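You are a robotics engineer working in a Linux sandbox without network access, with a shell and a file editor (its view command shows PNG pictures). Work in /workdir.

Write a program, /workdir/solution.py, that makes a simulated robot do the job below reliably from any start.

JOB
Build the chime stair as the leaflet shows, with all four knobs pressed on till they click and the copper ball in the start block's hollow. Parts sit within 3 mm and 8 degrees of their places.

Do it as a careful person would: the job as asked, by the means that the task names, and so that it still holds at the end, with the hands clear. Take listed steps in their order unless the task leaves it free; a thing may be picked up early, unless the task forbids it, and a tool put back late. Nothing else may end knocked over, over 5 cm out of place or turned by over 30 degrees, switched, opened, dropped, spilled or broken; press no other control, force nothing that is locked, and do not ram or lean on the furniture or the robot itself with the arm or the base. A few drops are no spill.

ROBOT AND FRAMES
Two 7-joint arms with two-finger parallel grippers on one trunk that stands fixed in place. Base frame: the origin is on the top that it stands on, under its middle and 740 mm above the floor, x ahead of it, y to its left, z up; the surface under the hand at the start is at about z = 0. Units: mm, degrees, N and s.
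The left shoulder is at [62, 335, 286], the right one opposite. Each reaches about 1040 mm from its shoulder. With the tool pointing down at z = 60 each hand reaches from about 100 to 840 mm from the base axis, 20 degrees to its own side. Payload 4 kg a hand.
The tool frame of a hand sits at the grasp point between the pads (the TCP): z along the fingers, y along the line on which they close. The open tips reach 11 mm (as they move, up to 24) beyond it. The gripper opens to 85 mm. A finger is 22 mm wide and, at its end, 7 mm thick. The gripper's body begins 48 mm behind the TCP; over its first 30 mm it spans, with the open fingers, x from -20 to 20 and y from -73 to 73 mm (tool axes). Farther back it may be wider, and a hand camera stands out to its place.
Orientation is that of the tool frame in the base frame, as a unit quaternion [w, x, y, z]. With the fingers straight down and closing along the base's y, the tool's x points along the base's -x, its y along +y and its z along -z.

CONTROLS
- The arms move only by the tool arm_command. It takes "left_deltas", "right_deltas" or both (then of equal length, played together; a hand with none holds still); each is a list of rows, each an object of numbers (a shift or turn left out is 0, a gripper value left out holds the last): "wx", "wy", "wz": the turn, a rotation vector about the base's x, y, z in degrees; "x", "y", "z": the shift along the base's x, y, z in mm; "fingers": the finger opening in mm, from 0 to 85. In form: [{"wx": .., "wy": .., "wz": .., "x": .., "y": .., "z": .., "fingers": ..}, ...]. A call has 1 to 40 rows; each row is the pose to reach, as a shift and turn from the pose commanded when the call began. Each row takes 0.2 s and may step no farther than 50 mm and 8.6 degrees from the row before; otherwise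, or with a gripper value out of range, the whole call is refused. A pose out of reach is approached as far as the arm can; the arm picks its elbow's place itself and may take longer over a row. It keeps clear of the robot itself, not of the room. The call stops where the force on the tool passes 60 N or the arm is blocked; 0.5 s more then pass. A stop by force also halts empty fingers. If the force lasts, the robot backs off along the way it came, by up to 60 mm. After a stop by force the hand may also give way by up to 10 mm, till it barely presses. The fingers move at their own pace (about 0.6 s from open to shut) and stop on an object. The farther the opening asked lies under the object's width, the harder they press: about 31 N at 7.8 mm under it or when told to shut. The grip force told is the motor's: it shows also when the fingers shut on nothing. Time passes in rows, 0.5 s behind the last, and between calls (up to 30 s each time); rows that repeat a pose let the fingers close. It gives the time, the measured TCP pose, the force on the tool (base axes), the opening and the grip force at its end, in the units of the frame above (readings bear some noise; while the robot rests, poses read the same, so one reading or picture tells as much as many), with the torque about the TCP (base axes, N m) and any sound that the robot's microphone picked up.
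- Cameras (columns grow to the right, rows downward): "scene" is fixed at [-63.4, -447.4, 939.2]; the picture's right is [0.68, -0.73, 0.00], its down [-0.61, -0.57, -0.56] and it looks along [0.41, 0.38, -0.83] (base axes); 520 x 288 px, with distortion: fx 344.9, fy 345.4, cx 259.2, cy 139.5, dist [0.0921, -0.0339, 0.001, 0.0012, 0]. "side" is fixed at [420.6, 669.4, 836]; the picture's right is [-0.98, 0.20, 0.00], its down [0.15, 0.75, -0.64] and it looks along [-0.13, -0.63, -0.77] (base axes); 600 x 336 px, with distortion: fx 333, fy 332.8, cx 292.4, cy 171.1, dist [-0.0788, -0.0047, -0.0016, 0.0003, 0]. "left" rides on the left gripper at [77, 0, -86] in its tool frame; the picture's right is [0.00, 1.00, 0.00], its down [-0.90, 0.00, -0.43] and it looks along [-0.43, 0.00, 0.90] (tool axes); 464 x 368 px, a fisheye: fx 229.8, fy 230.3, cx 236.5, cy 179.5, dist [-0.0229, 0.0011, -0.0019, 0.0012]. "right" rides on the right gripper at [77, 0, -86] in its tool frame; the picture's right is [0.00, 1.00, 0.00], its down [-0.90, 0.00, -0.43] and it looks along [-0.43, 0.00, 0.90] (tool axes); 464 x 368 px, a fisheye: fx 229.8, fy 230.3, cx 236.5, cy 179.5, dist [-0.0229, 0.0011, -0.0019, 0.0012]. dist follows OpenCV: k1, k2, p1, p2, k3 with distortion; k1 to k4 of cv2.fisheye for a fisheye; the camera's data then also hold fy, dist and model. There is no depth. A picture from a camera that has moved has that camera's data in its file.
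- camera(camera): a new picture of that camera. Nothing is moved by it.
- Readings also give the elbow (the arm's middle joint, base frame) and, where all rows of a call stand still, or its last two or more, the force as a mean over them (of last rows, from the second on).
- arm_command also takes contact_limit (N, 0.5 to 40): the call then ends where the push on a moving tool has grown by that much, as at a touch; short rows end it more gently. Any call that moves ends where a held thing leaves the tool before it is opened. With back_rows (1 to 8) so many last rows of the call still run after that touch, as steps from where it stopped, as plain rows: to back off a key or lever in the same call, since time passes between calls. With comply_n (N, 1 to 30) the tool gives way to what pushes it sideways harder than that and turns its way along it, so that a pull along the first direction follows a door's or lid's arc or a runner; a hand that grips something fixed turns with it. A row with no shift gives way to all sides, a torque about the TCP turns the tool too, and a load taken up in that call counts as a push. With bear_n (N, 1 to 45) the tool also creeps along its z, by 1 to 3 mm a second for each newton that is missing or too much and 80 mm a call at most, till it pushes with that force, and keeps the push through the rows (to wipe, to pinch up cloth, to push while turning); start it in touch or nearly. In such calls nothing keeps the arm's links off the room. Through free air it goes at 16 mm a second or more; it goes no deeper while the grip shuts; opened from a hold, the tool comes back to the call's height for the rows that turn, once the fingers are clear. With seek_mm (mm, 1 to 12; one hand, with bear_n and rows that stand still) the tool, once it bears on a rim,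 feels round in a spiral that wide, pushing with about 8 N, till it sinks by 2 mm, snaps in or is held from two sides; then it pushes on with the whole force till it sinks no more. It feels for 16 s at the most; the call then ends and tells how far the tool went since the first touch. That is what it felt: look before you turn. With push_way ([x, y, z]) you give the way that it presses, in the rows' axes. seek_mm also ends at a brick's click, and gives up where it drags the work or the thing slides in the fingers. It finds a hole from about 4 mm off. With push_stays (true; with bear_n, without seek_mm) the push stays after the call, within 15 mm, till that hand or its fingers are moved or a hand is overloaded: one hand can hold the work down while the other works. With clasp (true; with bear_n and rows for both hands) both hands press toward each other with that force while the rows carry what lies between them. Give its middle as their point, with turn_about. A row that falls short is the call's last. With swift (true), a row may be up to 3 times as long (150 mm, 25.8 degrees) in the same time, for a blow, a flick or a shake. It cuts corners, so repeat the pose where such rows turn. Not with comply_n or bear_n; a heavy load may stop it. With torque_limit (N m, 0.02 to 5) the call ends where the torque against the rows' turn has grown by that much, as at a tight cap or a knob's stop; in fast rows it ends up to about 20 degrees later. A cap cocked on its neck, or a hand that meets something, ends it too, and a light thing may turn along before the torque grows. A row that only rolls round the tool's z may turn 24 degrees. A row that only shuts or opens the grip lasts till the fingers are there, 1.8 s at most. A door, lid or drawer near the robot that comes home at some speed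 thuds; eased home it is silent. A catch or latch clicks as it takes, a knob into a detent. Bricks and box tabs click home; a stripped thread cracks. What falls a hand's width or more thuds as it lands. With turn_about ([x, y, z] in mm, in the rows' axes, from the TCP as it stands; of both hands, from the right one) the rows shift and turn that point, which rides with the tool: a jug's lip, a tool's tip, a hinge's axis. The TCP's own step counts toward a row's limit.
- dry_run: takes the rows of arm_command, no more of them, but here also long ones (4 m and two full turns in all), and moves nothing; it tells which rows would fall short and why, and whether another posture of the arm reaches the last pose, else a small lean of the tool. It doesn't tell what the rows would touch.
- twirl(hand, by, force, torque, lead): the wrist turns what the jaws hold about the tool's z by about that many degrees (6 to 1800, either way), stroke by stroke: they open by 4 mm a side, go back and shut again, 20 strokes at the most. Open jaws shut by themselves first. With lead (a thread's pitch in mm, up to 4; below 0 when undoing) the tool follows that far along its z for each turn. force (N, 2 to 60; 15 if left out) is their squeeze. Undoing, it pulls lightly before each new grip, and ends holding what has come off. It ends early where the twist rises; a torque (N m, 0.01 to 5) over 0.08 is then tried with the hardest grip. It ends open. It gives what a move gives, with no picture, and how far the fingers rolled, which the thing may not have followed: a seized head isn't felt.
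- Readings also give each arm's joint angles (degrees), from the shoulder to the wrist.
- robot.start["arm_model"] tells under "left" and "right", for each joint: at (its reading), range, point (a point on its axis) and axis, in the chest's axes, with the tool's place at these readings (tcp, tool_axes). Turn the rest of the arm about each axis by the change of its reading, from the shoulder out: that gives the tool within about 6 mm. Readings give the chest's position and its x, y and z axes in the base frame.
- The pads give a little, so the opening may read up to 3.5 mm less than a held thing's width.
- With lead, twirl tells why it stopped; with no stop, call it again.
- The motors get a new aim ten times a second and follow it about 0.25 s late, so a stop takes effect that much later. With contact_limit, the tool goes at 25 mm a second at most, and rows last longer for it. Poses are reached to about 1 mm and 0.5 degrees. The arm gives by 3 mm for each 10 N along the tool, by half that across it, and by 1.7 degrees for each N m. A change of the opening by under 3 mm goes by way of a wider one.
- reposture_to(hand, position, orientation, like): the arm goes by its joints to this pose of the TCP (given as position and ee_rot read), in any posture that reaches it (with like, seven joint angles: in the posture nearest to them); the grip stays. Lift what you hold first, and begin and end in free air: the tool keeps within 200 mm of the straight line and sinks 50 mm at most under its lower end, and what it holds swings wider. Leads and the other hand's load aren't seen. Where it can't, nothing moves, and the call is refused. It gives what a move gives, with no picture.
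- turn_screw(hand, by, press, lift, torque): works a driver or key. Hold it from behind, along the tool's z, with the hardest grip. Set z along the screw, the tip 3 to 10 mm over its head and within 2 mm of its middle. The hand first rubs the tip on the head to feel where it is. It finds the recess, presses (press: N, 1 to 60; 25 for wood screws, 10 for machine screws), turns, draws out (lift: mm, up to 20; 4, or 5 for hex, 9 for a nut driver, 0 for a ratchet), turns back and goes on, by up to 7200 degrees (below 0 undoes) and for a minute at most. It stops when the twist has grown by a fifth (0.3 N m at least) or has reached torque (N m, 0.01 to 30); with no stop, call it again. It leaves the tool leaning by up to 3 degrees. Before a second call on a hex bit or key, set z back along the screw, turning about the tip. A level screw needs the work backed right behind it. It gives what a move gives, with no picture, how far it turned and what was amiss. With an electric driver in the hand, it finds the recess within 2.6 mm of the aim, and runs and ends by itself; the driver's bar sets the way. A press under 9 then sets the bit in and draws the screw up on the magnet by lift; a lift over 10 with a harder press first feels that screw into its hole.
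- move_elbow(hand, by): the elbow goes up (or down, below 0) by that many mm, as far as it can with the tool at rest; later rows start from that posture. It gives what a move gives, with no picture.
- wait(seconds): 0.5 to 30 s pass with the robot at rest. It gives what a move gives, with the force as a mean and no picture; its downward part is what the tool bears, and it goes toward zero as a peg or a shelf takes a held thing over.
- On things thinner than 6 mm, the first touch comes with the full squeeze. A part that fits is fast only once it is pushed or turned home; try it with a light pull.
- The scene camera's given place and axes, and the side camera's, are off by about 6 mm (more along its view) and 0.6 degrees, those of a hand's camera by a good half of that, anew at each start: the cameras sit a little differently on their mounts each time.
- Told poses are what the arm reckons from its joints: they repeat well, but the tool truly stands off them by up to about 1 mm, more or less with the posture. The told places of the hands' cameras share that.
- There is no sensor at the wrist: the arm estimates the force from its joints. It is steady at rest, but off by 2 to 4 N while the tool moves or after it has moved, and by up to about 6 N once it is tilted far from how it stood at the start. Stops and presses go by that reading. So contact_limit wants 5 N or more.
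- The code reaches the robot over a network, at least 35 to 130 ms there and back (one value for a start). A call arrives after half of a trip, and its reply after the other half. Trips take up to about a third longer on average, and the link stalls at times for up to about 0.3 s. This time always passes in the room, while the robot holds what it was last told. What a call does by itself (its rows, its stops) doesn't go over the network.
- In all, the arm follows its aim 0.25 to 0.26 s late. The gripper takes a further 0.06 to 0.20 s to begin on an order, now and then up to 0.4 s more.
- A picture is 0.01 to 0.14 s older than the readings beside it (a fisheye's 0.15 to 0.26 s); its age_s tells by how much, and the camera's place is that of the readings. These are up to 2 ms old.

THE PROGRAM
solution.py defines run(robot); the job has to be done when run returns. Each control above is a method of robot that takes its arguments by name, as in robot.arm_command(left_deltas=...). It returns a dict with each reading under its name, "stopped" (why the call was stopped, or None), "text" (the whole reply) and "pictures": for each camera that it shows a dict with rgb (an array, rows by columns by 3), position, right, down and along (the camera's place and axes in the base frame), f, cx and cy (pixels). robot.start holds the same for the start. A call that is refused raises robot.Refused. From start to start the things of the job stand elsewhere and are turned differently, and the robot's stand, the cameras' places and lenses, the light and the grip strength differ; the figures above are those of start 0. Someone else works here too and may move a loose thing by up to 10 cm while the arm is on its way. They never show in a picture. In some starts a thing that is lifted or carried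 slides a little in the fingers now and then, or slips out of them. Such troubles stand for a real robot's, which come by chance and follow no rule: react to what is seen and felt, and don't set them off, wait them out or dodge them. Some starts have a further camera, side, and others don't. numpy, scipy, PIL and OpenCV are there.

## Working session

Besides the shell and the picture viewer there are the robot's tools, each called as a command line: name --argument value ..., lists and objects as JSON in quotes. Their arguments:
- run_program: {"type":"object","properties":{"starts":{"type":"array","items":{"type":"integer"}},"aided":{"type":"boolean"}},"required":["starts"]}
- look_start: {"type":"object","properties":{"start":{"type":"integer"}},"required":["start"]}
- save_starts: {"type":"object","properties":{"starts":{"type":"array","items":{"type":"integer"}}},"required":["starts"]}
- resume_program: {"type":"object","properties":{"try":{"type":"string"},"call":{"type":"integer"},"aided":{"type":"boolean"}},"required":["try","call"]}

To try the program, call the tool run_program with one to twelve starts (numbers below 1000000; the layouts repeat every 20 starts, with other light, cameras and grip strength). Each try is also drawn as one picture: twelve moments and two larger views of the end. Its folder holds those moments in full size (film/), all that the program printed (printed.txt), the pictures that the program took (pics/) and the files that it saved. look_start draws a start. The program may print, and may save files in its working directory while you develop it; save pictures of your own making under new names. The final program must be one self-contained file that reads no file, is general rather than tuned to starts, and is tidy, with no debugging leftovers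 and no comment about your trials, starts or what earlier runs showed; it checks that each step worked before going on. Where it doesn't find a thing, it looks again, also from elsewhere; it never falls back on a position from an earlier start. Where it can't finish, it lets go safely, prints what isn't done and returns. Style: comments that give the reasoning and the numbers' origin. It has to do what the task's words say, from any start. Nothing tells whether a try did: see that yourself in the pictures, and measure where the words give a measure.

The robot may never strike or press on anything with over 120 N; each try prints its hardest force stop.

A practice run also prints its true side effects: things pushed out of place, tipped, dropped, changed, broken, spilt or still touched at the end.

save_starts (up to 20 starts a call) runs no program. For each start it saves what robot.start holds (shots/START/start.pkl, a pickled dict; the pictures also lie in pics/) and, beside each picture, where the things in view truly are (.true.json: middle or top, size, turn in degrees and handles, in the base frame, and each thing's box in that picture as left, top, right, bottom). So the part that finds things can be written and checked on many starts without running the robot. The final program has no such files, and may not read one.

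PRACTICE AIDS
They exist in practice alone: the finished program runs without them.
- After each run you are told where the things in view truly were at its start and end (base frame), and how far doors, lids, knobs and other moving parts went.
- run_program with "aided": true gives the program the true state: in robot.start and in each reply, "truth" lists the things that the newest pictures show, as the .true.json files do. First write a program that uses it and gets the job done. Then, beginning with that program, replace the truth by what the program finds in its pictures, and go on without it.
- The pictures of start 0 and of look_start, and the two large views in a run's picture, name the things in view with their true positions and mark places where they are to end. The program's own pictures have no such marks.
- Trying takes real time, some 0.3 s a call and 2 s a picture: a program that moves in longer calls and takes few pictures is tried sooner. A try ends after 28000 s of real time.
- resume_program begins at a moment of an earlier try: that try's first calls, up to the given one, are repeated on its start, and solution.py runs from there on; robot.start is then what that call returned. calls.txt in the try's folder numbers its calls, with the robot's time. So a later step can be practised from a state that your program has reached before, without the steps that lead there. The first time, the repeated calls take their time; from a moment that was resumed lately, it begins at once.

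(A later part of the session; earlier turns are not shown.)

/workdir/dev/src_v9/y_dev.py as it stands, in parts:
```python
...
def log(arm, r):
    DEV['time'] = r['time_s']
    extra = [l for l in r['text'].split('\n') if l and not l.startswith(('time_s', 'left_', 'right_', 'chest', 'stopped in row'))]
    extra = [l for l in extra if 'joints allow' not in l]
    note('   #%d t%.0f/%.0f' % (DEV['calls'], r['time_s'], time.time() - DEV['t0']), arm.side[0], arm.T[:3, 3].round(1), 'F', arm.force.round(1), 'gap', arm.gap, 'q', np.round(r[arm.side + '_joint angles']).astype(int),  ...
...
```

run_program --starts '[80,81,82,83,88,90,91,93,96,97,98,99]' --aided true

```text
start 80: the program ran to its end; ended at 2084 s after 900 calls; force stops 0; side effects: none; picture: runs/018_start80/film.png
truly, at the start (base frame, mm): chime stair base middle [325.0, -7.0, 11.0], turned -85.0 degrees; stepped stringer middle [410.0, 298.0, 42.0], turned -91.0 degrees; stepped stringer middle [464.0, 297.0, 42.0], turned -91.0 degrees; start block middle [484.0, -80.0, 53.0], turned 5.0 degrees; end box middle [187.0, -172.0, 25.0], turned -176.0 degrees; red chime bar middle [288.0, 274.0, 16.0], turned -91.0 degrees; orange chime bar middle [290.0, 424.0, 16.0], turned -91.0 degrees; yellow chime bar middle [287.0, 174.0, 16.0], turned -91.0 degrees; green chime bar middle [289.0, 374.0, 16.0], turned -91.0 degrees; blue chime bar middle [287.0, 224.0, 16.0], turned -91.0 degrees; purple chime bar middle [289.0, 324.0, 16.0], turned -91.0 degrees; copper ball middle [389.0, -242.0, 10.0], turned 158.0 degrees; sloping fence middle [427.0, -310.0, 46.0], turned -90.0 degrees; sloping fence middle [481.0, -310.0, 46.0], turned -90.0 degrees; push-on knob middle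 [134.0, -411.0, 7.0], turned -176.0 degrees; push-on knob middle [465.0, 58.0, 7.0], turned -57.0 degrees
truly, at the end (base frame, mm): chime stair base middle [325.0, -7.0, 11.0], turned -85.0 degrees; stepped stringer middle [290.0, -10.0, 54.0], turned -80.0 degrees; stepped stringer middle [360.0, -5.0, 54.0], turned -90.0 degrees; start block middle [316.0, 99.0, 69.0], turned -85.0 degrees; end box middle [334.0, -112.0, 41.0], turned -85.0 degrees; red chime bar middle [319.0, 59.0, 85.0], turned -85.0 degrees; orange chime bar middle [321.0, 33.0, 77.0], turned -85.0 degrees; yellow chime bar middle [324.0, 6.0, 69.0], turned -85.0 degrees; green chime bar middle [327.0, -21.0, 61.0], turned -85.0 degrees; blue chime bar middle [328.0, -48.0, 53.0], turned -85.0 degrees; purple chime bar middle [330.0, -75.0, 45.0], turned -85.0 degrees; sloping fence middle [309.0, -8.0, 80.0], turned -85.0 degrees; sloping fence middle [340.0, -5.0, 80.0], turned -85.0 degrees; push-on knob middle [317.0, -106.0, 65.0], turned 171.0 degrees; push-on knob middle [383.0, -62.0, 30.0], turned -92.0 degrees; push-on knob middle [332.0, 92.0, 122.0], turned -40.0 degrees
The stringer: dropped on purpose.
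The green bar: dropped on purpose.
The start block: dropped on purpose.
The start block: it is not where it was.
The ball: dropped on purpose.
The knob: it is not where it was.
The knob: dropped on purpose.
The knob: dropped on purpose.
The knob: the fingers have no room.
The knob: the grip missed.
The knob: no way to take it was found.
The knob: no way to take it was found.
The knob: no way to take it was found.
The knob: no way to take it was found.
The knob: no way to take it was found.
The knob: no way to take it was found.
The knob: no way to take it was found.
The knob: no way to take it was found.
The knob: no way to take it was found.
The knob: no way to take it was found.
The knob: no way to take it was found.
Not in place: knob

start 81: the program ran to its end; ended at 2000 s after 1023 calls; force stops 0; side effects: none; picture: runs/018_start81/film.png
truly, at the start (base frame, mm): chime stair base middle [326.0, -7.0, 11.0], turned -91.0 degrees; stepped stringer middle [411.0, 315.0, 42.0], turned -92.0 degrees; stepped stringer middle [465.0, 314.0, 42.0], turned -92.0 degrees; start block middle [332.0, -405.0, 57.0], turned 12.0 degrees; end box middle [163.0, -326.0, 25.0], turned 138.0 degrees; red chime bar middle [288.0, 294.0, 16.0], turned -92.0 degrees; orange chime bar middle [292.0, 443.0, 16.0], turned -92.0 degrees; yellow chime bar middle [286.0, 194.0, 16.0], turned -92.0 degrees; green chime bar middle [291.0, 393.0, 16.0], turned -92.0 degrees; blue chime bar middle [287.0, 244.0, 16.0], turned -92.0 degrees; purple chime bar middle [290.0, 343.0, 16.0], turned -92.0 degrees; copper ball middle [339.0, -190.0, 10.0], turned -85.0 degrees; sloping fence middle [427.0, -310.0, 46.0], turned -90.0 degrees; sloping fence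 middle [481.0, -310.0, 46.0], turned -90.0 degrees; push-on knob middle [523.0, -274.0, 7.0], turned 166.0 degrees; push-on knob middle [430.0, -10.0, 7.0], turned 165.0 degrees
truly, at the end (base frame, mm): chime stair base middle [326.0, -7.0, 11.0], turned -91.0 degrees; stepped stringer middle [362.0, -8.0, 54.0], turned -96.0 degrees; stepped stringer middle [291.0, -6.0, 54.0], turned -86.0 degrees; start block middle [328.0, 100.0, 69.0], turned -91.0 degrees; end box middle [325.0, -112.0, 41.0], turned -91.0 degrees; red chime bar middle [328.0, 60.0, 85.0], turned -91.0 degrees; orange chime bar middle [327.0, 33.0, 77.0], turned -91.0 degrees; yellow chime bar middle [327.0, 7.0, 69.0], turned -91.0 degrees; green chime bar middle [327.0, -20.0, 61.0], turned -91.0 degrees; blue chime bar middle [326.0, -48.0, 53.0], turned -91.0 degrees; purple chime bar middle [326.0, -74.0, 45.0], turned -91.0 degrees; copper ball middle [329.0, 112.0, 98.0], turned 168.0 degrees; sloping fence middle [311.0, -6.0, 80.0], turned -91.0 degrees; sloping fence middle [343.0, -6.0, 80.0], turned -91.0 degrees; push-on knob middle [341.0, -105.0, 65.0], turned -174.0 degrees; push-on knob middle [312.0, 92.0, 122.0], turned -139.0 degrees
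The stringer: dropped on purpose.
The stringer: it slipped out of the fingers.
The red bar: dropped on purpose.
The ball: dropped on purpose.
The fence: dropped on purpose.
The knob: it is not where it was.
The knob: dropped on purpose.
The knob: it would not go in.
The knob: it slipped out of the fingers.
The chime stair is built.

start 82: the program ran to its end; ended at 2262 s after 1056 calls; force stops 0; side effects: none; picture: runs/018_start82/film.png
truly, at the start (base frame, mm): chime stair base middle [241.0, 13.0, 11.0], turned -179.0 degrees; stepped stringer middle [409.0, 282.0, 42.0], turned -88.0 degrees; stepped stringer middle [463.0, 285.0, 42.0], turned -88.0 degrees; start block middle [330.0, -304.0, 57.0], turned 87.0 degrees; end box middle [179.0, -347.0, 25.0], turned 71.0 degrees; red chime bar middle [288.0, 253.0, 16.0], turned -88.0 degrees; orange chime bar middle [282.0, 402.0, 16.0], turned -88.0 degrees; yellow chime bar middle [292.0, 153.0, 16.0], turned -88.0 degrees; green chime bar middle [284.0, 352.0, 16.0], turned -88.0 degrees; blue chime bar middle [290.0, 203.0, 16.0], turned -88.0 degrees; purple chime bar middle [286.0, 302.0, 16.0], turned -88.0 degrees; copper ball middle [353.0, -399.0, 10.0], turned 82.0 degrees; sloping fence middle [427.0, -310.0, 46.0], turned -90.0 degrees; sloping fence middle [481.0, -310.0, 46.0], turned -90.0 degrees; push-on knob middle [226.0, -257.0, 11.0], turned -13.0 degrees; push-on knob middle [302.0, -362.0, 11.0], turned -130.0 degrees
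truly, at the end (base frame, mm): chime stair base middle [241.0, 13.0, 11.0], turned -179.0 degrees; stepped stringer middle [241.0, 48.0, 54.0], turned -174.0 degrees; stepped stringer middle [241.0, -23.0, 54.0], turned 176.0 degrees; start block middle [347.0, 14.0, 69.0], turned -179.0 degrees; end box middle [135.0, 11.0, 41.0], turned -179.0 degrees; red chime bar middle [309.0, 13.0, 85.0], turned -180.0 degrees; orange chime bar middle [282.0, 12.0, 77.0], turned -180.0 degrees; yellow chime bar middle [255.0, 12.0, 69.0], turned -180.0 degrees; green chime bar middle [228.0, 12.0, 61.0], turned -180.0 degrees; blue chime bar middle [200.0, 13.0, 53.0], turned 180.0 degrees; purple chime bar middle [174.0, 11.0, 45.0], turned 180.0 degrees; copper ball middle [359.0, 15.0, 98.0], turned 101.0 degrees; sloping fence middle [241.0, 29.0, 80.0], turned -179.0 degrees; sloping fence middle [242.0, -3.0, 80.0], turned -179.0 degrees; push-on knob middle [143.0, -5.0, 65.0], turned 78.0 degrees; push-on knob middle [143.0, 27.0, 65.0], turned 98.0 degrees
The purple bar: dropped on purpose.
The orange bar: it slipped out of the fingers.
The red bar: dropped on purpose.
The end box: dropped on purpose.
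The fence: dropped on purpose.
The knob: dropped on purpose.
The knob: it slipped out of the fingers.
The knob: it is not where it was.
The knob: dropped on purpose.
The chime stair is built.

start 83: the program ran to its end; ended at 3194 s after 1265 calls; force stops 0; side effects: none; picture: runs/018_start83/film.png
truly, at the start (base frame, mm): chime stair base middle [238.0, 30.0, 11.0], turned 178.0 degrees; stepped stringer middle [401.0, 309.0, 42.0], turned -85.0 degrees; stepped stringer middle [455.0, 314.0, 42.0], turned -85.0 degrees; start block middle [460.0, -18.0, 53.0], turned -97.0 degrees; end box middle [274.0, -496.0, 25.0], turned -130.0 degrees; red chime bar middle [282.0, 274.0, 16.0], turned -85.0 degrees; orange chime bar middle [269.0, 424.0, 16.0], turned -85.0 degrees; yellow chime bar middle [290.0, 174.0, 16.0], turned -85.0 degrees; green chime bar middle [273.0, 374.0, 16.0], turned -85.0 degrees; blue chime bar middle [286.0, 224.0, 16.0], turned -85.0 degrees; purple chime bar middle [278.0, 324.0, 16.0], turned -85.0 degrees; copper ball middle [340.0, -378.0, 10.0], turned -80.0 degrees; sloping fence middle [427.0, -310.0, 46.0], turned -90.0 degrees; sloping fence middle [481.0, -310.0, 46.0], turned -90.0 degrees; push-on knob middle [421.0, 82.0, 7.0], turned -6.0 degrees; push-on knob middle [175.0, -360.0, 7.0], turned 82.0 degrees
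truly, at the end (base frame, mm): chime stair base middle [238.0, 31.0, 11.0], turned 178.0 degrees; stepped stringer middle [240.0, 75.0, 55.0], turned -177.0 degrees; stepped stringer middle [238.0, 5.0, 55.0], turned 173.0 degrees; start block middle [347.0, 43.0, 76.0], turned 171.0 degrees; end box middle [136.0, 80.0, 53.0], turned 164.0 degrees; red chime bar middle [308.0, 46.0, 85.0], turned -180.0 degrees; orange chime bar middle [284.0, 46.0, 85.0], turned -171.0 degrees; yellow chime bar middle [253.0, 44.0, 71.0], turned 179.0 degrees; green chime bar middle [226.0, 43.0, 62.0], turned 180.0 degrees; blue chime bar middle [199.0, 42.0, 55.0], turned -180.0 degrees; purple chime bar middle [172.0, 40.0, 47.0], turned 179.0 degrees; copper ball middle [417.0, 14.0, 6.0], turned -101.0 degrees; sloping fence middle [247.0, 84.0, 82.0], turned 167.0 degrees; sloping fence middle [259.0, -15.0, 96.0], turned -146.0 degrees; push-on knob middle [347.0, 77.0, 120.0], turned 6.0 degrees; push-on knob middle [150.0, 100.0, 70.0], turned -65.0 degrees
The stringer: dropped on purpose.
The green bar: dropped on purpose.
The yellow bar: dropped on purpose.
The start block: dropped on purpose.
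The ball: dropped on purpose.
The ball: it is not where it was.
The ball: the fingers have no room.
The ball: it lies otherwise than it seemed.
The ball: no way to take it was found.
The ball: it lies otherwise than it seemed.
The ball: no way to take it was found.
The ball: no way to take it was found.
The ball: no way to take it was found.
The ball: it is not where it was.
The ball: it is not where it was.
The ball: it lies otherwise than it seemed.
The ball: it slipped out of the fingers.
The knob: dropped on purpose.
The knob: the grip missed.
The knob: it is not where it was.
The knob: the stair was lost from sight.
The knob: it slipped out of the fingers.
The knob: no way to take it was found.
The knob: no way to take it was found.
The knob: it lies otherwise than it seemed.
The knob: it lies otherwise than it seemed.
The knob: no way to take it was found.
The knob: it is not where it was.
The knob: no way to take it was found.
The knob: no way to take it was found.
The knob: it is not where it was.
The chime stair is built.

start 88: the program ran to its end; ended at 3022 s after 1204 calls; force stops 0; side effects: none; picture: runs/018_start88/film.png
truly, at the start (base frame, mm): chime stair base middle [219.0, 93.0, 11.0], turned -4.0 degrees; stepped stringer middle [359.0, 372.0, 42.0], turned -86.0 degrees; stepped stringer middle [413.0, 377.0, 42.0], turned -86.0 degrees; start block middle [303.0, -256.0, 57.0], turned 129.0 degrees; end box middle [190.0, -262.0, 29.0], turned -80.0 degrees; red chime bar middle [240.0, 338.0, 16.0], turned -86.0 degrees; orange chime bar middle [228.0, 487.0, 16.0], turned -86.0 degrees; yellow chime bar middle [247.0, 238.0, 16.0], turned -86.0 degrees; green chime bar middle [232.0, 438.0, 16.0], turned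 -86.0 degrees; blue chime bar middle [244.0, 288.0, 16.0], turned -86.0 degrees; purple chime bar middle [236.0, 388.0, 16.0], turned -86.0 degrees; sloping fence middle [365.0, -288.0, 46.0], turned -90.0 degrees; sloping fence middle [419.0, -288.0, 46.0], turned -90.0 degrees; push-on knob middle [395.0, -65.0, 7.0], turned 144.0 degrees; push-on knob middle [208.0, -360.0, 11.0], turned -57.0 degrees; push-on knob middle [253.0, -397.0, 11.0], turned 177.0 degrees
truly, at the end (base frame, mm): chime stair base middle [219.0, 93.0, 11.0], turned -4.0 degrees; stepped stringer middle [217.0, 58.0, 54.0], turned 1.0 degrees; stepped stringer middle [221.0, 128.0, 54.0], turned -9.0 degrees; start block middle [113.0, 100.0, 69.0], turned -4.0 degrees; end box middle [325.0, 86.0, 41.0], turned -4.0 degrees; red chime bar middle [152.0, 98.0, 85.0], turned -4.0 degrees; orange chime bar middle [179.0, 96.0, 77.0], turned -3.0 degrees; yellow chime bar middle [205.0, 94.0, 69.0], turned -3.0 degrees; green chime bar middle [232.0, 93.0, 61.0], turned -4.0 degrees; blue chime bar middle [259.0, 91.0, 53.0], turned -3.0 degrees; purple chime bar middle [286.0, 89.0, 45.0], turned -4.0 degrees; copper ball middle [101.0, 101.0, 98.0], turned 164.0 degrees; sloping fence middle [217.0, 78.0, 80.0], turned -4.0 degrees; sloping fence middle [219.0, 109.0, 80.0], turned -4.0 degrees; push-on knob middle [318.0, 103.0, 65.0], turned -134.0 degrees; push-on knob middle [316.0, 71.0, 65.0], turned -102.0 degrees
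The blue bar: dropped on purpose.
The orange bar: dropped on purpose.
The fence: dropped on purpose.
The knob: dropped on purpose.
The knob: the robot refused a move (it found no way there; nothing moved).
The knob: the robot refused a move (it found no way there; nothing moved).
The knob: the robot refused a move (it found no way there; nothing moved).
The knob: the robot refused a move (it found no way there; nothing moved).
The knob: the robot refused a move (it found no way there; nothing moved).
The knob: the robot refused a move (it found no way there; nothing moved).
The knob: the robot refused a move (it found no way there; nothing moved).
The knob: the robot refused a move (it found no way there; nothing moved).
The knob: the robot refused a move (it found no way there; nothing moved).
The knob: the robot refused a move (it found no way there; nothing moved).
The knob: the robot refused a move (it found no way there; nothing moved).
The knob: a place is out of reach.
The knob: the robot refused a move (it found no way there; nothing moved).
The knob: dropped on purpose.
The knob: dropped on purpose.
The chime stair is built.

start 90: the program ran to its end; ended at 2151 s after 1027 calls; force stops 0; side effects: none; picture: runs/018_start90/film.png
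truly, at the start (base frame, mm): chime stair base middle [330.0, 197.0, 11.0], turned -94.0 degrees; stepped stringer middle [400.0, 537.0, 42.0], turned -82.0 degrees; stepped stringer middle [454.0, 544.0, 42.0], turned -82.0 degrees; start block middle [179.0, 31.0, 53.0], turned 175.0 degrees; end box middle [135.0, -241.0, 25.0], turned 49.0 degrees; red chime bar middle [283.0, 496.0, 16.0], turned -82.0 degrees; orange chime bar middle [263.0, 645.0, 16.0], turned -82.0 degrees; yellow chime bar middle [296.0, 397.0, 16.0], turned -82.0 degrees; green chime bar middle [270.0, 595.0, 16.0], turned -82.0 degrees; blue chime bar middle [289.0, 447.0, 16.0], turned -82.0 degrees; purple chime bar middle [276.0, 546.0, 16.0], turned -82.0 degrees; copper ball middle [212.0, 101.0, 6.0], turned 130.0 degrees; sloping fence middle [427.0, -110.0, 46.0], turned -90.0 degrees; sloping fence middle [481.0, -110.0, 46.0], turned -90.0 degrees; push-on knob middle [332.0, -243.0, 11.0], turned 2.0 degrees; push-on knob middle [490.0, 156.0, 7.0], turned 23.0 degrees
truly, at the end (base frame, mm): chime stair base middle [330.0, 197.0, 11.0], turned -94.0 degrees; stepped stringer middle [295.0, 199.0, 54.0], turned -89.0 degrees; stepped stringer middle [366.0, 195.0, 54.0], turned -98.0 degrees; start block middle [337.0, 303.0, 69.0], turned -94.0 degrees; end box middle [324.0, 92.0, 41.0], turned -94.0 degrees; red chime bar middle [335.0, 265.0, 85.0], turned -93.0 degrees; orange chime bar middle [333.0, 238.0, 77.0], turned -94.0 degrees; yellow chime bar middle [331.0, 210.0, 69.0], turned -93.0 degrees; green chime bar middle [330.0, 183.0, 61.0], turned -93.0 degrees; blue chime bar middle [329.0, 157.0, 53.0], turned -93.0 degrees; purple chime bar middle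 [327.0, 130.0, 45.0], turned -93.0 degrees; copper ball middle [339.0, 315.0, 98.0], turned 88.0 degrees; sloping fence middle [315.0, 199.0, 80.0], turned -94.0 degrees; sloping fence middle [347.0, 197.0, 80.0], turned -94.0 degrees; push-on knob middle [321.0, 296.0, 122.0], turned -50.0 degrees; push-on knob middle [353.0, 294.0, 122.0], turned -46.0 degrees
The yellow bar: dropped on purpose.
The yellow bar: it is not where it was.
The yellow bar: it is not where it was.
The orange bar: dropped on purpose.
The orange bar: the other hand does not see it.
The start block: dropped on purpose.
The fence: dropped on purpose.
The knob: dropped on purpose.
The knob: dropped on purpose.
The chime stair is built.

start 91: the program ran to its end; ended at 1605 s after 825 calls; force stops 0; side effects: none; picture: runs/018_start91/film.png
truly, at the start (base frame, mm): chime stair base middle [330.0, 191.0, 11.0], turned 180.0 degrees; stepped stringer middle [415.0, 516.0, 42.0], turned -93.0 degrees; stepped stringer middle [469.0, 514.0, 42.0], turned -93.0 degrees; start block middle [296.0, -133.0, 57.0], turned -13.0 degrees; end box middle [147.0, -224.0, 25.0], turned 52.0 degrees; red chime bar middle [292.0, 497.0, 16.0], turned -93.0 degrees; orange chime bar middle [299.0, 647.0, 16.0], turned -93.0 degrees; yellow chime bar middle [288.0, 397.0, 16.0], turned -93.0 degrees; green chime bar middle [297.0, 597.0, 16.0], turned -93.0 degrees; blue chime bar middle [290.0, 447.0, 16.0], turned -93.0 degrees; purple chime bar middle [295.0, 547.0, 16.0], turned -93.0 degrees; copper ball middle [335.0, 9.0, 10.0], turned -169.0 degrees; sloping fence middle [427.0, -110.0, 46.0], turned -90.0 degrees; sloping fence middle [481.0, -110.0, 46.0],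 turned -90.0 degrees; push-on knob middle [390.0, -25.0, 11.0], turned -105.0 degrees; push-on knob middle [178.0, -94.0, 7.0], turned -179.0 degrees
truly, at the end (base frame, mm): chime stair base middle [330.0, 191.0, 11.0], turned 180.0 degrees; stepped stringer middle [331.0, 226.0, 54.0], turned -176.0 degrees; stepped stringer middle [330.0, 156.0, 54.0], turned 175.0 degrees; start block middle [436.0, 191.0, 69.0], turned 180.0 degrees; end box middle [224.0, 192.0, 41.0], turned 180.0 degrees; red chime bar middle [398.0, 190.0, 85.0], turned 180.0 degrees; orange chime bar middle [371.0, 191.0, 77.0], turned 179.0 degrees; yellow chime bar middle [344.0, 192.0, 69.0], turned 179.0 degrees; green chime bar middle [317.0, 191.0, 61.0], turned 178.0 degrees; blue chime bar middle [290.0, 191.0, 53.0], turned 179.0 degrees; purple chime bar middle [263.0, 191.0, 45.0], turned 179.0 degrees; copper ball middle [449.0, 191.0, 98.0], turned 81.0 degrees; sloping fence middle [331.0, 207.0, 80.0], turned 180.0 degrees; sloping fence middle [331.0, 175.0, 80.0], turned 180.0 degrees; push-on knob middle [429.0, 207.0, 122.0], turned -89.0 degrees; push-on knob middle [232.0, 176.0, 65.0], turned 168.0 degrees
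The stringer: dropped on purpose.
The orange bar: dropped on purpose.
The ball: dropped on purpose.
The fence: dropped on purpose.
The fence: dropped on purpose.
The knob: dropped on purpose.
The chime stair is built.

start 93: the program ran to its end; ended at 2056 s after 989 calls; force stops 0; side effects: none; picture: runs/018_start93/film.png
truly, at the start (base frame, mm): chime stair base middle [231.0, 19.0, 11.0], turned 1.0 degrees; stepped stringer middle [408.0, 316.0, 42.0], turned -86.0 degrees; stepped stringer middle [462.0, 320.0, 42.0], turned -86.0 degrees; start block middle [165.0, -441.0, 53.0], turned 97.0 degrees; end box middle [328.0, -327.0, 29.0], turned 123.0 degrees; red chime bar middle [288.0, 283.0, 16.0], turned -86.0 degrees; orange chime bar middle [278.0, 433.0, 16.0], turned -86.0 degrees; yellow chime bar middle [294.0, 183.0, 16.0], turned -86.0 degrees; green chime bar middle [281.0, 383.0, 16.0], turned -86.0 degrees; blue chime bar middle [291.0, 233.0, 16.0], turned -86.0 degrees; purple chime bar middle [284.0, 333.0, 16.0], turned -86.0 degrees; copper ball middle [383.0, -405.0, 10.0], turned -109.0 degrees; sloping fence middle [427.0, -310.0, 46.0], turned -90.0 degrees; sloping fence middle [481.0, -310.0, 46.0], turned -90.0 degrees; push-on knob middle [616.0, -315.0, 7.0], turned 122.0 degrees; push-on knob middle [362.0, -542.0, 7.0], turned 139.0 degrees
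truly, at the end (base frame, mm): chime stair base middle [231.0, 19.0, 11.0], turned 1.0 degrees; stepped stringer middle [232.0, -16.0, 54.0], turned 6.0 degrees; stepped stringer middle [230.0, 54.0, 54.0], turned -4.0 degrees; start block middle [125.0, 18.0, 69.0], turned 1.0 degrees; end box middle [337.0, 21.0, 41.0], turned 1.0 degrees; red chime bar middle [163.0, 18.0, 85.0], turned 2.0 degrees; orange chime bar middle [191.0, 19.0, 77.0], turned 1.0 degrees; yellow chime bar middle [218.0, 18.0, 69.0], turned 1.0 degrees; green chime bar middle [245.0, 18.0, 61.0], turned 1.0 degrees; blue chime bar middle [271.0, 20.0, 53.0], turned 1.0 degrees; purple chime bar middle [299.0, 20.0, 45.0], turned 2.0 degrees; copper ball middle [112.0, 18.0, 98.0], turned 177.0 degrees; sloping fence middle [230.0, 35.0, 80.0], turned 1.0 degrees; sloping fence middle [230.0, 3.0, 80.0], turned 1.0 degrees; push-on knob middle [133.0, 2.0, 122.0], turned -158.0 degrees; push-on knob middle [132.0, 34.0, 122.0], turned -121.0 degrees
The green bar: dropped on purpose.
The yellow bar: dropped on purpose.
The red bar: dropped on purpose.
The start block: dropped on purpose.
The start block: the fingers have no room.
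The start block: the fingers have no room.
The start block: the hand caught on something.
The ball: dropped on purpose.
The fence: dropped on purpose.
The chime stair is built.

start 96: the program ran to its end; ended at 1888 s after 911 calls; force stops 0; side effects: none; picture: runs/018_start96/film.png
truly, at the start (base frame, mm): chime stair base middle [240.0, 99.0, 11.0], turned 174.0 degrees; stepped stringer middle [401.0, 390.0, 42.0], turned -85.0 degrees; stepped stringer middle [455.0, 394.0, 42.0], turned -85.0 degrees; start block middle [639.0, -176.0, 53.0], turned -32.0 degrees; end box middle [353.0, -280.0, 29.0], turned 10.0 degrees; red chime bar middle [281.0, 355.0, 16.0], turned -85.0 degrees; orange chime bar middle [269.0, 505.0, 16.0], turned -85.0 degrees; yellow chime bar middle [290.0, 255.0, 16.0], turned -85.0 degrees; green chime bar middle [273.0, 455.0, 16.0], turned -85.0 degrees; blue chime bar middle [286.0, 305.0, 16.0], turned -85.0 degrees; purple chime bar middle [277.0, 405.0, 16.0], turned -85.0 degrees; copper ball middle [300.0, -237.0, 10.0], turned 32.0 degrees; sloping fence middle [427.0, -210.0, 46.0], turned -90.0 degrees; sloping fence middle [481.0, -210.0, 46.0], turned -90.0 degrees; push-on knob middle [179.0, -96.0, 7.0], turned -178.0 degrees; push-on knob middle [432.0, -82.0, 11.0], turned -96.0 degrees
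truly, at the end (base frame, mm): chime stair base middle [240.0, 99.0, 11.0], turned 174.0 degrees; stepped stringer middle [244.0, 133.0, 54.0], turned 179.0 degrees; stepped stringer middle [237.0, 63.0, 54.0], turned 170.0 degrees; start block middle [346.0, 88.0, 69.0], turned 174.0 degrees; end box middle [135.0, 108.0, 41.0], turned 174.0 degrees; red chime bar middle [307.0, 92.0, 85.0], turned 174.0 degrees; orange chime bar middle [281.0, 94.0, 77.0], turned 174.0 degrees; yellow chime bar middle [255.0, 97.0, 69.0], turned 174.0 degrees; green chime bar middle [228.0, 99.0, 61.0], turned 175.0 degrees; blue chime bar middle [201.0, 102.0, 53.0], turned 174.0 degrees; purple chime bar middle [173.0, 105.0, 45.0], turned 174.0 degrees; copper ball middle [358.0, 87.0, 98.0], turned 66.0 degrees; sloping fence middle [243.0, 114.0, 80.0], turned 174.0 degrees; sloping fence middle [240.0, 82.0, 80.0], turned 174.0 degrees; push-on knob middle [340.0, 105.0, 122.0], turned -139.0 degrees; push-on knob middle [142.0, 92.0, 65.0], turned -106.0 degrees
The stringer: dropped on purpose.
The stringer: dropped on purpose.
The stringer: the fingers have no room.
The red bar: dropped on purpose.
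The start block: dropped on purpose.
The ball: dropped on purpose.
The fence: dropped on purpose.
The chime stair is built.

start 97: the program ran to its end; ended at 4745 s after 1752 calls; force stops 1, the hardest at 67 N; side effects: none; picture: runs/018_start97/film.png
truly, at the start (base frame, mm): chime stair base middle [362.0, -118.0, 11.0], turned 149.0 degrees; stepped stringer middle [414.0, 217.0, 42.0], turned -87.0 degrees; stepped stringer middle [468.0, 220.0, 42.0], turned -87.0 degrees; start block middle [305.0, -338.0, 57.0], turned -64.0 degrees; end box middle [637.0, -360.0, 25.0], turned -83.0 degrees; red chime bar middle [294.0, 185.0, 16.0], turned -87.0 degrees; orange chime bar middle [285.0, 334.0, 16.0], turned -87.0 degrees; yellow chime bar middle [300.0, 85.0, 16.0], turned -87.0 degrees; green chime bar middle [288.0, 285.0, 16.0], turned -87.0 degrees; blue chime bar middle [297.0, 135.0, 16.0], turned -87.0 degrees; purple chime bar middle [291.0, 235.0, 16.0], turned -87.0 degrees; copper ball middle [211.0, -582.0, 6.0], turned 170.0 degrees; sloping fence middle [427.0, -410.0, 46.0], turned -90.0 degrees; sloping fence middle [481.0, -410.0, 46.0], turned -90.0 degrees; push-on knob middle [175.0, -395.0, 7.0], turned -4.0 degrees; push-on knob middle [298.0, -443.0, 11.0], turned -46.0 degrees
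truly, at the end (base frame, mm): chime stair base middle [361.0, -117.0, 11.0], turned 149.0 degrees; stepped stringer middle [378.0, -87.0, 54.0], turned 154.0 degrees; stepped stringer middle [362.0, -121.0, 28.0], turned 144.0 degrees; start block middle [453.0, -173.0, 74.0], turned 149.0 degrees; end box middle [270.0, -62.0, 41.0], turned 149.0 degrees; red chime bar middle [491.0, -90.0, 29.0], turned 59.0 degrees; orange chime bar middle [390.0, -125.0, 69.0], turned 137.0 degrees; yellow chime bar middle [373.0, -112.0, 65.0], turned 131.0 degrees; green chime bar middle [341.0, -102.0, 52.0], turned 131.0 degrees; blue chime bar middle [318.0, -89.0, 46.0], turned 133.0 degrees; purple chime bar middle [297.0, -77.0, 45.0], turned 135.0 degrees; sloping fence middle [351.0, -130.0, 82.0], turned 149.0 degrees; sloping fence middle [368.0, -103.0, 82.0], turned 149.0 degrees; push-on knob middle [15.0, -268.0, 7.0], turned 66.0 degrees; push-on knob middle [476.0, -88.0, 7.0], turned -12.0 degrees; push-on knob middle [366.0, -315.0, 26.0], turned -140.0 degrees
The stringer: dropped on purpose.
The purple bar: dropped on purpose.
The purple bar: the fingers have no room.
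The blue bar: dropped on purpose.
The orange bar: dropped on purpose.
The start block: dropped on purpose.
The knob: it is not where it was.
The knob: dropped on purpose.
The knob: something is in the way.
The knob: the stair was lost from sight.
The knob: it slipped out of the fingers.
The knob: it lies otherwise than it seemed.
The knob: it is not where it was.
The knob: it is not where it was.
The knob: it lies otherwise than it seemed.
The knob: it lies otherwise than it seemed.
The knob: it is not where it was.
The knob: it is not where it was.
The knob: it is not where it was.
The knob: it is not where it was.
The knob: it is not where it was.
The knob: it is not where it was.
The knob: it lies otherwise than it seemed.
The knob: it is not where it was.
The knob: no way to take it was found.
The knob: it is not where it was.
The knob: it lies otherwise than it seemed.
The knob: it is not where it was.
The knob: it lies otherwise than it seemed.
The knob: it lies otherwise than it seemed.
The knob: the stair was lost from sight.
The knob: it slipped out of the fingers.
The knob: no way to take it was found.
The knob: stopped (left hand): the force on the tool passed its limit at 67 N (the readings are from after the stop); the commanded pose is now the measured one.
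The knob: the hand caught on something.
The knob: the hand caught on something.
The knob: the arm fell short.
Not in place: knob, knob

start 98: the program ran to its end; ended at 2933 s after 1210 calls; force stops 0; side effects: none; picture: runs/018_start98/film.png
truly, at the start (base frame, mm): chime stair base middle [306.0, 50.0, 11.0], turned -26.0 degrees; stepped stringer middle [361.0, 350.0, 42.0], turned -89.0 degrees; stepped stringer middle [415.0, 351.0, 42.0], turned -89.0 degrees; start block middle [130.0, -206.0, 53.0], turned 130.0 degrees; end box middle [346.0, -317.0, 29.0], turned -125.0 degrees; red chime bar middle [239.0, 323.0, 16.0], turned -89.0 degrees; orange chime bar middle [237.0, 473.0, 16.0], turned -89.0 degrees; yellow chime bar middle [240.0, 223.0, 16.0], turned -89.0 degrees; green chime bar middle [237.0, 423.0, 16.0], turned -89.0 degrees; blue chime bar middle [240.0, 273.0, 16.0], turned -89.0 degrees; purple chime bar middle [238.0, 373.0, 16.0], turned -89.0 degrees; copper ball middle [394.0, -254.0, 10.0], turned 101.0 degrees; sloping fence middle [310.0, -213.0, 46.0], turned 0.0 degrees; sloping fence middle [310.0, -159.0, 46.0], turned 0.0 degrees; push-on knob middle [381.0, -105.0, 7.0], turned -99.0 degrees; push-on knob middle [470.0, -243.0, 7.0], turned 120.0 degrees
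truly, at the end (base frame, mm): chime stair base middle [306.0, 50.0, 11.0], turned -26.0 degrees; stepped stringer middle [287.0, 12.0, 55.0], turned -21.0 degrees; stepped stringer middle [318.0, 75.0, 55.0], turned -31.0 degrees; start block middle [236.0, 148.0, 47.0], turned -25.0 degrees; end box middle [401.0, 3.0, 41.0], turned -26.0 degrees; red chime bar middle [239.0, 68.0, 86.0], turned -26.0 degrees; orange chime bar middle [271.0, 54.0, 77.0], turned -36.0 degrees; yellow chime bar middle [295.0, 43.0, 69.0], turned -36.0 degrees; green chime bar middle [320.0, 32.0, 61.0], turned -37.0 degrees; blue chime bar middle [345.0, 22.0, 54.0], turned -39.0 degrees; purple chime bar middle [350.0, -59.0, 59.0], turned 9.0 degrees; copper ball middle [277.0, 156.0, 6.0], turned 92.0 degrees; sloping fence middle [307.0, -55.0, 58.0], turned -75.0 degrees; sloping fence middle [367.0, 167.0, 12.0], turned -25.0 degrees; push-on knob middle [339.0, 308.0, 11.0], turned -68.0 degrees; push-on knob middle [601.0, -346.0, 7.0], turned -146.0 degrees
The stringer: dropped on purpose.
The green bar: dropped on purpose.
The red bar: dropped on purpose.
The knob: dropped on purpose.
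The knob: the fingers have no room.
The knob: dropped on purpose.
The knob: it is not where it was.
The knob: no way to take it was found.
The knob: dropped on purpose.
The knob: it slipped out of the fingers.
The knob: it slipped out of the fingers.
The knob: it lies otherwise than it seemed.
The knob: stopped (right hand): the arm was blocked; the commanded pose is now the measured one.
The knob: something is in the way.
The knob: it slipped out of the fingers.
The knob: the fingers have no room.
The knob: it lies otherwise than it seemed.
Not in place: knob

start 99: the program ran to its end; ended at 1916 s after 948 calls; force stops 0; side effects: none; picture: runs/018_start99/film.png
truly, at the start (base frame, mm): chime stair base middle [341.0, -110.0, 11.0], turned -91.0 degrees; stepped stringer middle [402.0, 243.0, 42.0], turned -83.0 degrees; stepped stringer middle [456.0, 249.0, 42.0], turned -83.0 degrees; start block middle [164.0, -68.0, 53.0], turned -43.0 degrees; end box middle [189.0, -183.0, 25.0], turned -108.0 degrees; red chime bar middle [284.0, 204.0, 16.0], turned -83.0 degrees; orange chime bar middle [267.0, 353.0, 16.0], turned -83.0 degrees; yellow chime bar middle [295.0, 105.0, 16.0], turned -83.0 degrees; green chime bar middle [273.0, 303.0, 16.0], turned -83.0 degrees; blue chime bar middle [290.0, 154.0, 16.0], turned -83.0 degrees; purple chime bar middle [278.0, 254.0, 16.0], turned -83.0 degrees; copper ball middle [261.0, -598.0, 6.0], turned 68.0 degrees; sloping fence middle [427.0, -410.0, 46.0], turned -90.0 degrees; sloping fence middle [481.0, -410.0, 46.0], turned -90.0 degrees; push-on knob middle [257.0, -526.0, 11.0], turned -21.0 degrees; push-on knob middle [454.0, -241.0, 7.0], turned -86.0 degrees
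truly, at the end (base frame, mm): chime stair base middle [341.0, -110.0, 11.0], turned -91.0 degrees; stepped stringer middle [306.0, -110.0, 54.0], turned -86.0 degrees; stepped stringer middle [376.0, -111.0, 54.0], turned -96.0 degrees; start block middle [343.0, -4.0, 69.0], turned -91.0 degrees; end box middle [339.0, -216.0, 41.0], turned -91.0 degrees; red chime bar middle [342.0, -43.0, 85.0], turned -91.0 degrees; orange chime bar middle [342.0, -71.0, 77.0], turned -91.0 degrees; yellow chime bar middle [342.0, -97.0, 69.0], turned -91.0 degrees; green chime bar middle [341.0, -124.0, 61.0], turned -91.0 degrees; blue chime bar middle [341.0, -151.0, 53.0], turned -91.0 degrees; purple chime bar middle [340.0, -178.0, 45.0], turned -90.0 degrees; sloping fence middle [357.0, -110.0, 80.0], turned -91.0 degrees; sloping fence middle [325.0, -110.0, 80.0], turned -91.0 degrees; push-on knob middle [356.0, -208.0, 65.0], turned 46.0 degrees; push-on knob middle [324.0, -208.0, 65.0], turned -67.0 degrees; push-on knob middle [359.0, -13.0, 122.0], turned 55.0 degrees
The green bar: dropped on purpose.
The yellow bar: dropped on purpose.
The start block: dropped on purpose.
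The end box: dropped on purpose.
The ball: dropped on purpose.
The knob: dropped on purpose.
The chime stair is built.
```

```bash
cd /workdir; export OMP_NUM_THREADS=1 OPENBLAS_NUM_THREADS=1
python3 dev/falls15.py 018 | grep -E 'knob|ball' | cut -c1-260
```

```text
3 80 10 ball [ 453. -133.   88.] views 85 2 truth ([454, -129, 6], 9) tr 0 True
4 80 13 knob [ 457. -202.   96.] views 106 2 truth ([465, 58, 7], 0) tr 0 True
5 80 16 knob [375. -74.  87.] views 124 2 truth ([374, -73, 54], 0) tr 13 False
8 81 10 ball [ 405. -172.   64.] views 83 2 truth ([388, -273, 10], 117) tr 0 True
10 81 14 knob [441. -16. 125.] views 111 2 truth ([312, 92, 122], 0) tr 0 True
15 82 13 knob [ 214. -115.  107.] views 112 2 truth ([226, -257, 11], 0) tr 0 True
16 82 16 knob [ 183. -196.   31.] views 152 2 truth ([182, -193, 7], 0) tr 0 None
21 83 10 ball [360.  14. 141.] views 83 24 truth ([359, 14, 101], 16) tr 12 False
22 83 16 knob [187.  -7.  93.] views 206 2 truth ([141, 51, 65], 0) tr 13 False
26 88 13 knob [133.  68. 142.] views 106 1 truth ([395, -65, 7], 0) tr 13 False
27 88 14 knob [374. -60.  20.] views 129 2 truth ([376, -65, 7], 0) tr 0 True
28 88 16 knob [422. -41.  27.] views 143 2 truth ([400, -42, 7], 180) tr 0 None
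33 90 13 knob [350. 335. 140.] views 120 3 truth ([336, 461, 11], 90) tr 0 True
34 90 16 knob [ 323. -128.   24.] views 141 2 truth ([321, -126, 11], 0) tr 0 None
37 91 10 ball [357.  41.  72.] views 75 2 truth ([357, 43, 6], 14) tr 0 True
40 91 14 knob [461.  52. 118.] views 111 2 truth ([428, 206, 122], 0) tr 0 True
45 93 10 ball [ 318. -190.   44.] views 106 2 truth ([318, -190, 10], 2) tr 0 True
51 96 10 ball [ 312. -127.   35.] views 104 2 truth ([313, -126, 10], 12) tr 0 True
58 97 14 knob [ 471. -143.  149.] views 193 3 truth ([469, -143, 29], 0) tr 4 True
62 98 13 knob [ 269. -120.   60.] views 102 3 truth ([251, -100, 7], 90) tr 1 True
63 98 14 knob [245. -16. 131.] views 123 2 truth ([246, -15, 7], 0) tr 2 True
64 98 16 knob [ 469. -166.  103.] views 141 2 truth ([601, -346, 7], 90) tr 8 False
69 99 10 ball [393. -30. 141.] views 89 2 truth ([413, 38, 6], 143) tr 0 True
70 99 13 knob [272. -86. 122.] views 108 2 truth ([454, -241, 7], 0) tr 0 True
```

```bash
cd /workdir; cat > dev/seg.sh <<'EOF'
# seg.sh RUN K [first] [count] [width]
awk "/^===== $2 /{f=1} /^===== $(($2+1)) /{f=0} f" runs/$1/log.txt | grep -E '^(DROP|plan|sight|line_up|descended|inspect|stair [0-9]|TROUBLE|locate|glimpses|   view|in hand)|STOP|heard' | sed -E 's/ +/ /g; s/array//g; s/q \[[^]]*\]//' | awk '/^ view/{v=$2; next} {print (v?"v"v" ":"") $0; v=""}' | tail -n +${3:-1} | head -${4:-60} | cut -c1-${5:-150}
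EOF
echo == 98; bash dev/seg.sh 018_start98 16 1 48
```

```text
== 98
plan knob right 2.7 [ -0. 0. 28.8 179.99 1.78 0. ] (4.5, 0, 0) None
v139 sight knob 0.72 [ 0.32 0.19 -0.04 0. 0.01 -0.28] [ 470.06 -242.87 -0.03 0. 0.01 -0.23]
v140 sight knob 0.57 [-0.84 0.18 -0.03 0. 0. -0.15] [ 469.22 -242.69 -0.06 0.01 0.01 -0.38]
DROP 16 [ 469.01 -166.38 102.64 0.17 0.17 -68.46]
 #921 t1930/3570 r [ 467.2 -154.9 135.2] F [-1. 3.1 0.3] gap 25.2  heard: thud
TROUBLE knob dropped on purpose
v141 glimpses [((0.68), ([ 249., -171., 48.])), ((0.68), ([ 250., -218., 50.])), ((0.68), ([ 244., -217., 46.])), ((0.68), ([ 226., -165., 27.])), ((0
v142 locate knob 0.76 [ 216.22 -214.77 26.3 ] 1 (10, 10, 10, 6, 6, 6)
plan knob left 12.9 [ -0.79 -0.43 27.82 -40.71 160.29 5.36] (7.5, -4, -15) None
v143 locate knob 0.49 [ 206.09 -210.18 27.14] 2 (10, 10, 10, 6, 6, 6)
sight knob 0.0
v144 locate knob 0.58 [ 211.12 -214.32 5.55] 85 (10, 10, 10, 6, 6, 6)
sight knob 0.29
 #948 t2026/3863 l [183.3 -58.2 127.9] F [-0.5 0.1 -5.9] gap 13.7  heard: pop, pop, pop
TROUBLE knob it slipped out of the fingers
v145 glimpses [((0.62), ([267., -68., 53.])), ((0.56), ([470., 34., 5.])), ((0.53), ([469., 22., 46.])), ((0.5), ([466., 23., 46.])), ((0.5), ([469., 
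v146 locate knob 0.43 [267.98 -50.98 6.5 ] 0 (4, 4, 0.5, 0.15, 0.15, 4)
v147 locate knob 0.82 [470.13 33.4 7.58] 90 (4, 4, 0.5, 0.15, 0.15, 4)
v148 locate knob 0.88 [470.33 33.46 8.13] 90 (4, 4, 6, 0.15, 0.15, 4)
plan knob right 4.5 [ 1.84 -31.12 6.5 -67.66 -69.59 -65.47] None [463.28 -39.51 8.15 -81.74 -42.69 37.8 ] DRAG [-12.16 -68.94]
v149 locate knob 0.91 [470.11 33.43 7.41] 90 (4, 4, 6, 0.15, 0.15, 4)
sight knob 0.8 [-0.47 1.07 0.41 -0.2 0.64 0.02] [474.86 29.36 7.06 -82.08 -42.26 37.27]
 #974 t2123/4039 r [471.2 34.3 60.1] F [0.8 4.1 1.3] gap 0.0  STOP stopped in row 14 (right hand): the force on the tool changed by as much as was ask
 #975 t2124/4042 r [471.2 34. 60.1] F [-0.1 3. 1.4] gap 0.0  STOP stopped in row 5 (right hand): the force on the tool changed by as much as was asked
v150 glimpses [((0.7), ([470., 33., 9.])), ((0.68), ([472., 26., 24.])), ((0.68), ([284., -78., 47.])), ((0.67), ([323., -84., 90.])), ((0.66), ([267.
v151 locate knob 0.9 [469.84 33.18 7.59] 90 (4, 4, 0.5, 0.15, 0.15, 4)
v152 locate knob 0.92 [470.03 33.23 7.64] 90 (4, 4, 0.5, 0.15, 0.15, 4)
plan knob right 5.3 [ 1.85 -31.12 6.5 -65.46 -72.72 -68.7 ] None [457.43 -69.64 7.68 -82.96 -39.38 34.39] DRAG [-17.36 -98.48]
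v153 locate knob 0.96 [470.09 33.39 7.61] 90 (4, 4, 0.5, 0.15, 0.15, 4)
sight knob 0.8 [ 0.58 0.24 0.09 0.02 -2.42 -0. ] [475.13 29.34 7.47 -82.41 -41.27 36.23]
 #994 t2212/4189 r [470.7 33.6 39. ] F [0.6 0.4 1.8] gap 0.0  STOP stopped in row 14 (right hand): the force on the tool changed by as much as was ask
v154 glimpses [((0.77), ([ 261., -106., 14.])), ((0.65), ([ 283., -157., 47.])), ((0.66), ([ 265., -159., 25.])), ((0.58), ([373., -14., 89.])), ((0.6
v155 locate knob 0.69 [221.58 -78.16 7.49] 90 (4, 4, 0.5, 0.15, 0.15, 4)
v156 locate knob 0.61 [ 258.04 -104.41 7.1 ] 0 (4, 4, 0.5, 0.15, 0.15, 4)
plan knob right 2.7 [ -0. 0. 28.8 178.91 19.82 0. ] (4.5, 0, 0) None
v157 locate knob 0.71 [ 257.99 -104.98 8.39] 0 (4, 4, 0.5, 0.15, 0.15, 4)
sight knob 0.55 [-1.03 -0.18 1.48 -0.03 -0.04 -1.43] [ 257.54 -105.41 2.65 -0. -0.04 45.93]
v158 locate knob 0.69 [ 257.63 -105.24 7.76] 0 (4, 4, 0.5, 0.15, 0.15, 4)
sight knob 0.5 [-0.16 0.02 -0.45 -0.01 0. -0.26] [ 257.41 -105.51 2.2 -0.01 -0.04 45.67]
TROUBLE knob it slipped out of the fingers
v159 glimpses [((0.75), ([455., 5., 46.])), ((0.74), ([462., 17., 27.])), ((0.73), ([467., 28., 11.])), ((0.67), ([ 253., -184., 52.])), ((0.67), ([ 2
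v160 locate knob 0.84 [468.68 30.06 7.6 ] 90 (4, 4, 6, 0.15, 0.15, 4)
plan knob right 51.3 [ -3.11 -18.51 6.5 3.06 -125.87 -125.87] (6, 180, 0, 4) [386.6 134.22 7.5 -77.94 45. 0. ]
v161 locate knob 0.91 [468.75 30.17 7.16] 90 (4, 4, 6, 0.15, 0.15, 4)
sight knob 0.8 [ 6.53 1.11 6.08 42.74 -76.73 -42.65] [473.84 25.95 7.15 -53.95 -72.31 -3.74]
TROUBLE knob it lies otherwise than it seemed
plan knob right 5.0 [ 25.96 -17.74 6.39 -27.49 -86.6 -26.24] None [456.48 -72.53 7.15 -53.95 -72.31 -3.74] DRAG [-17.36 -98.48]
v162 locate knob 0.95 [468.72 29.97 7.54] 90 (4, 4, 6, 0.15, 0.15, 4)
```

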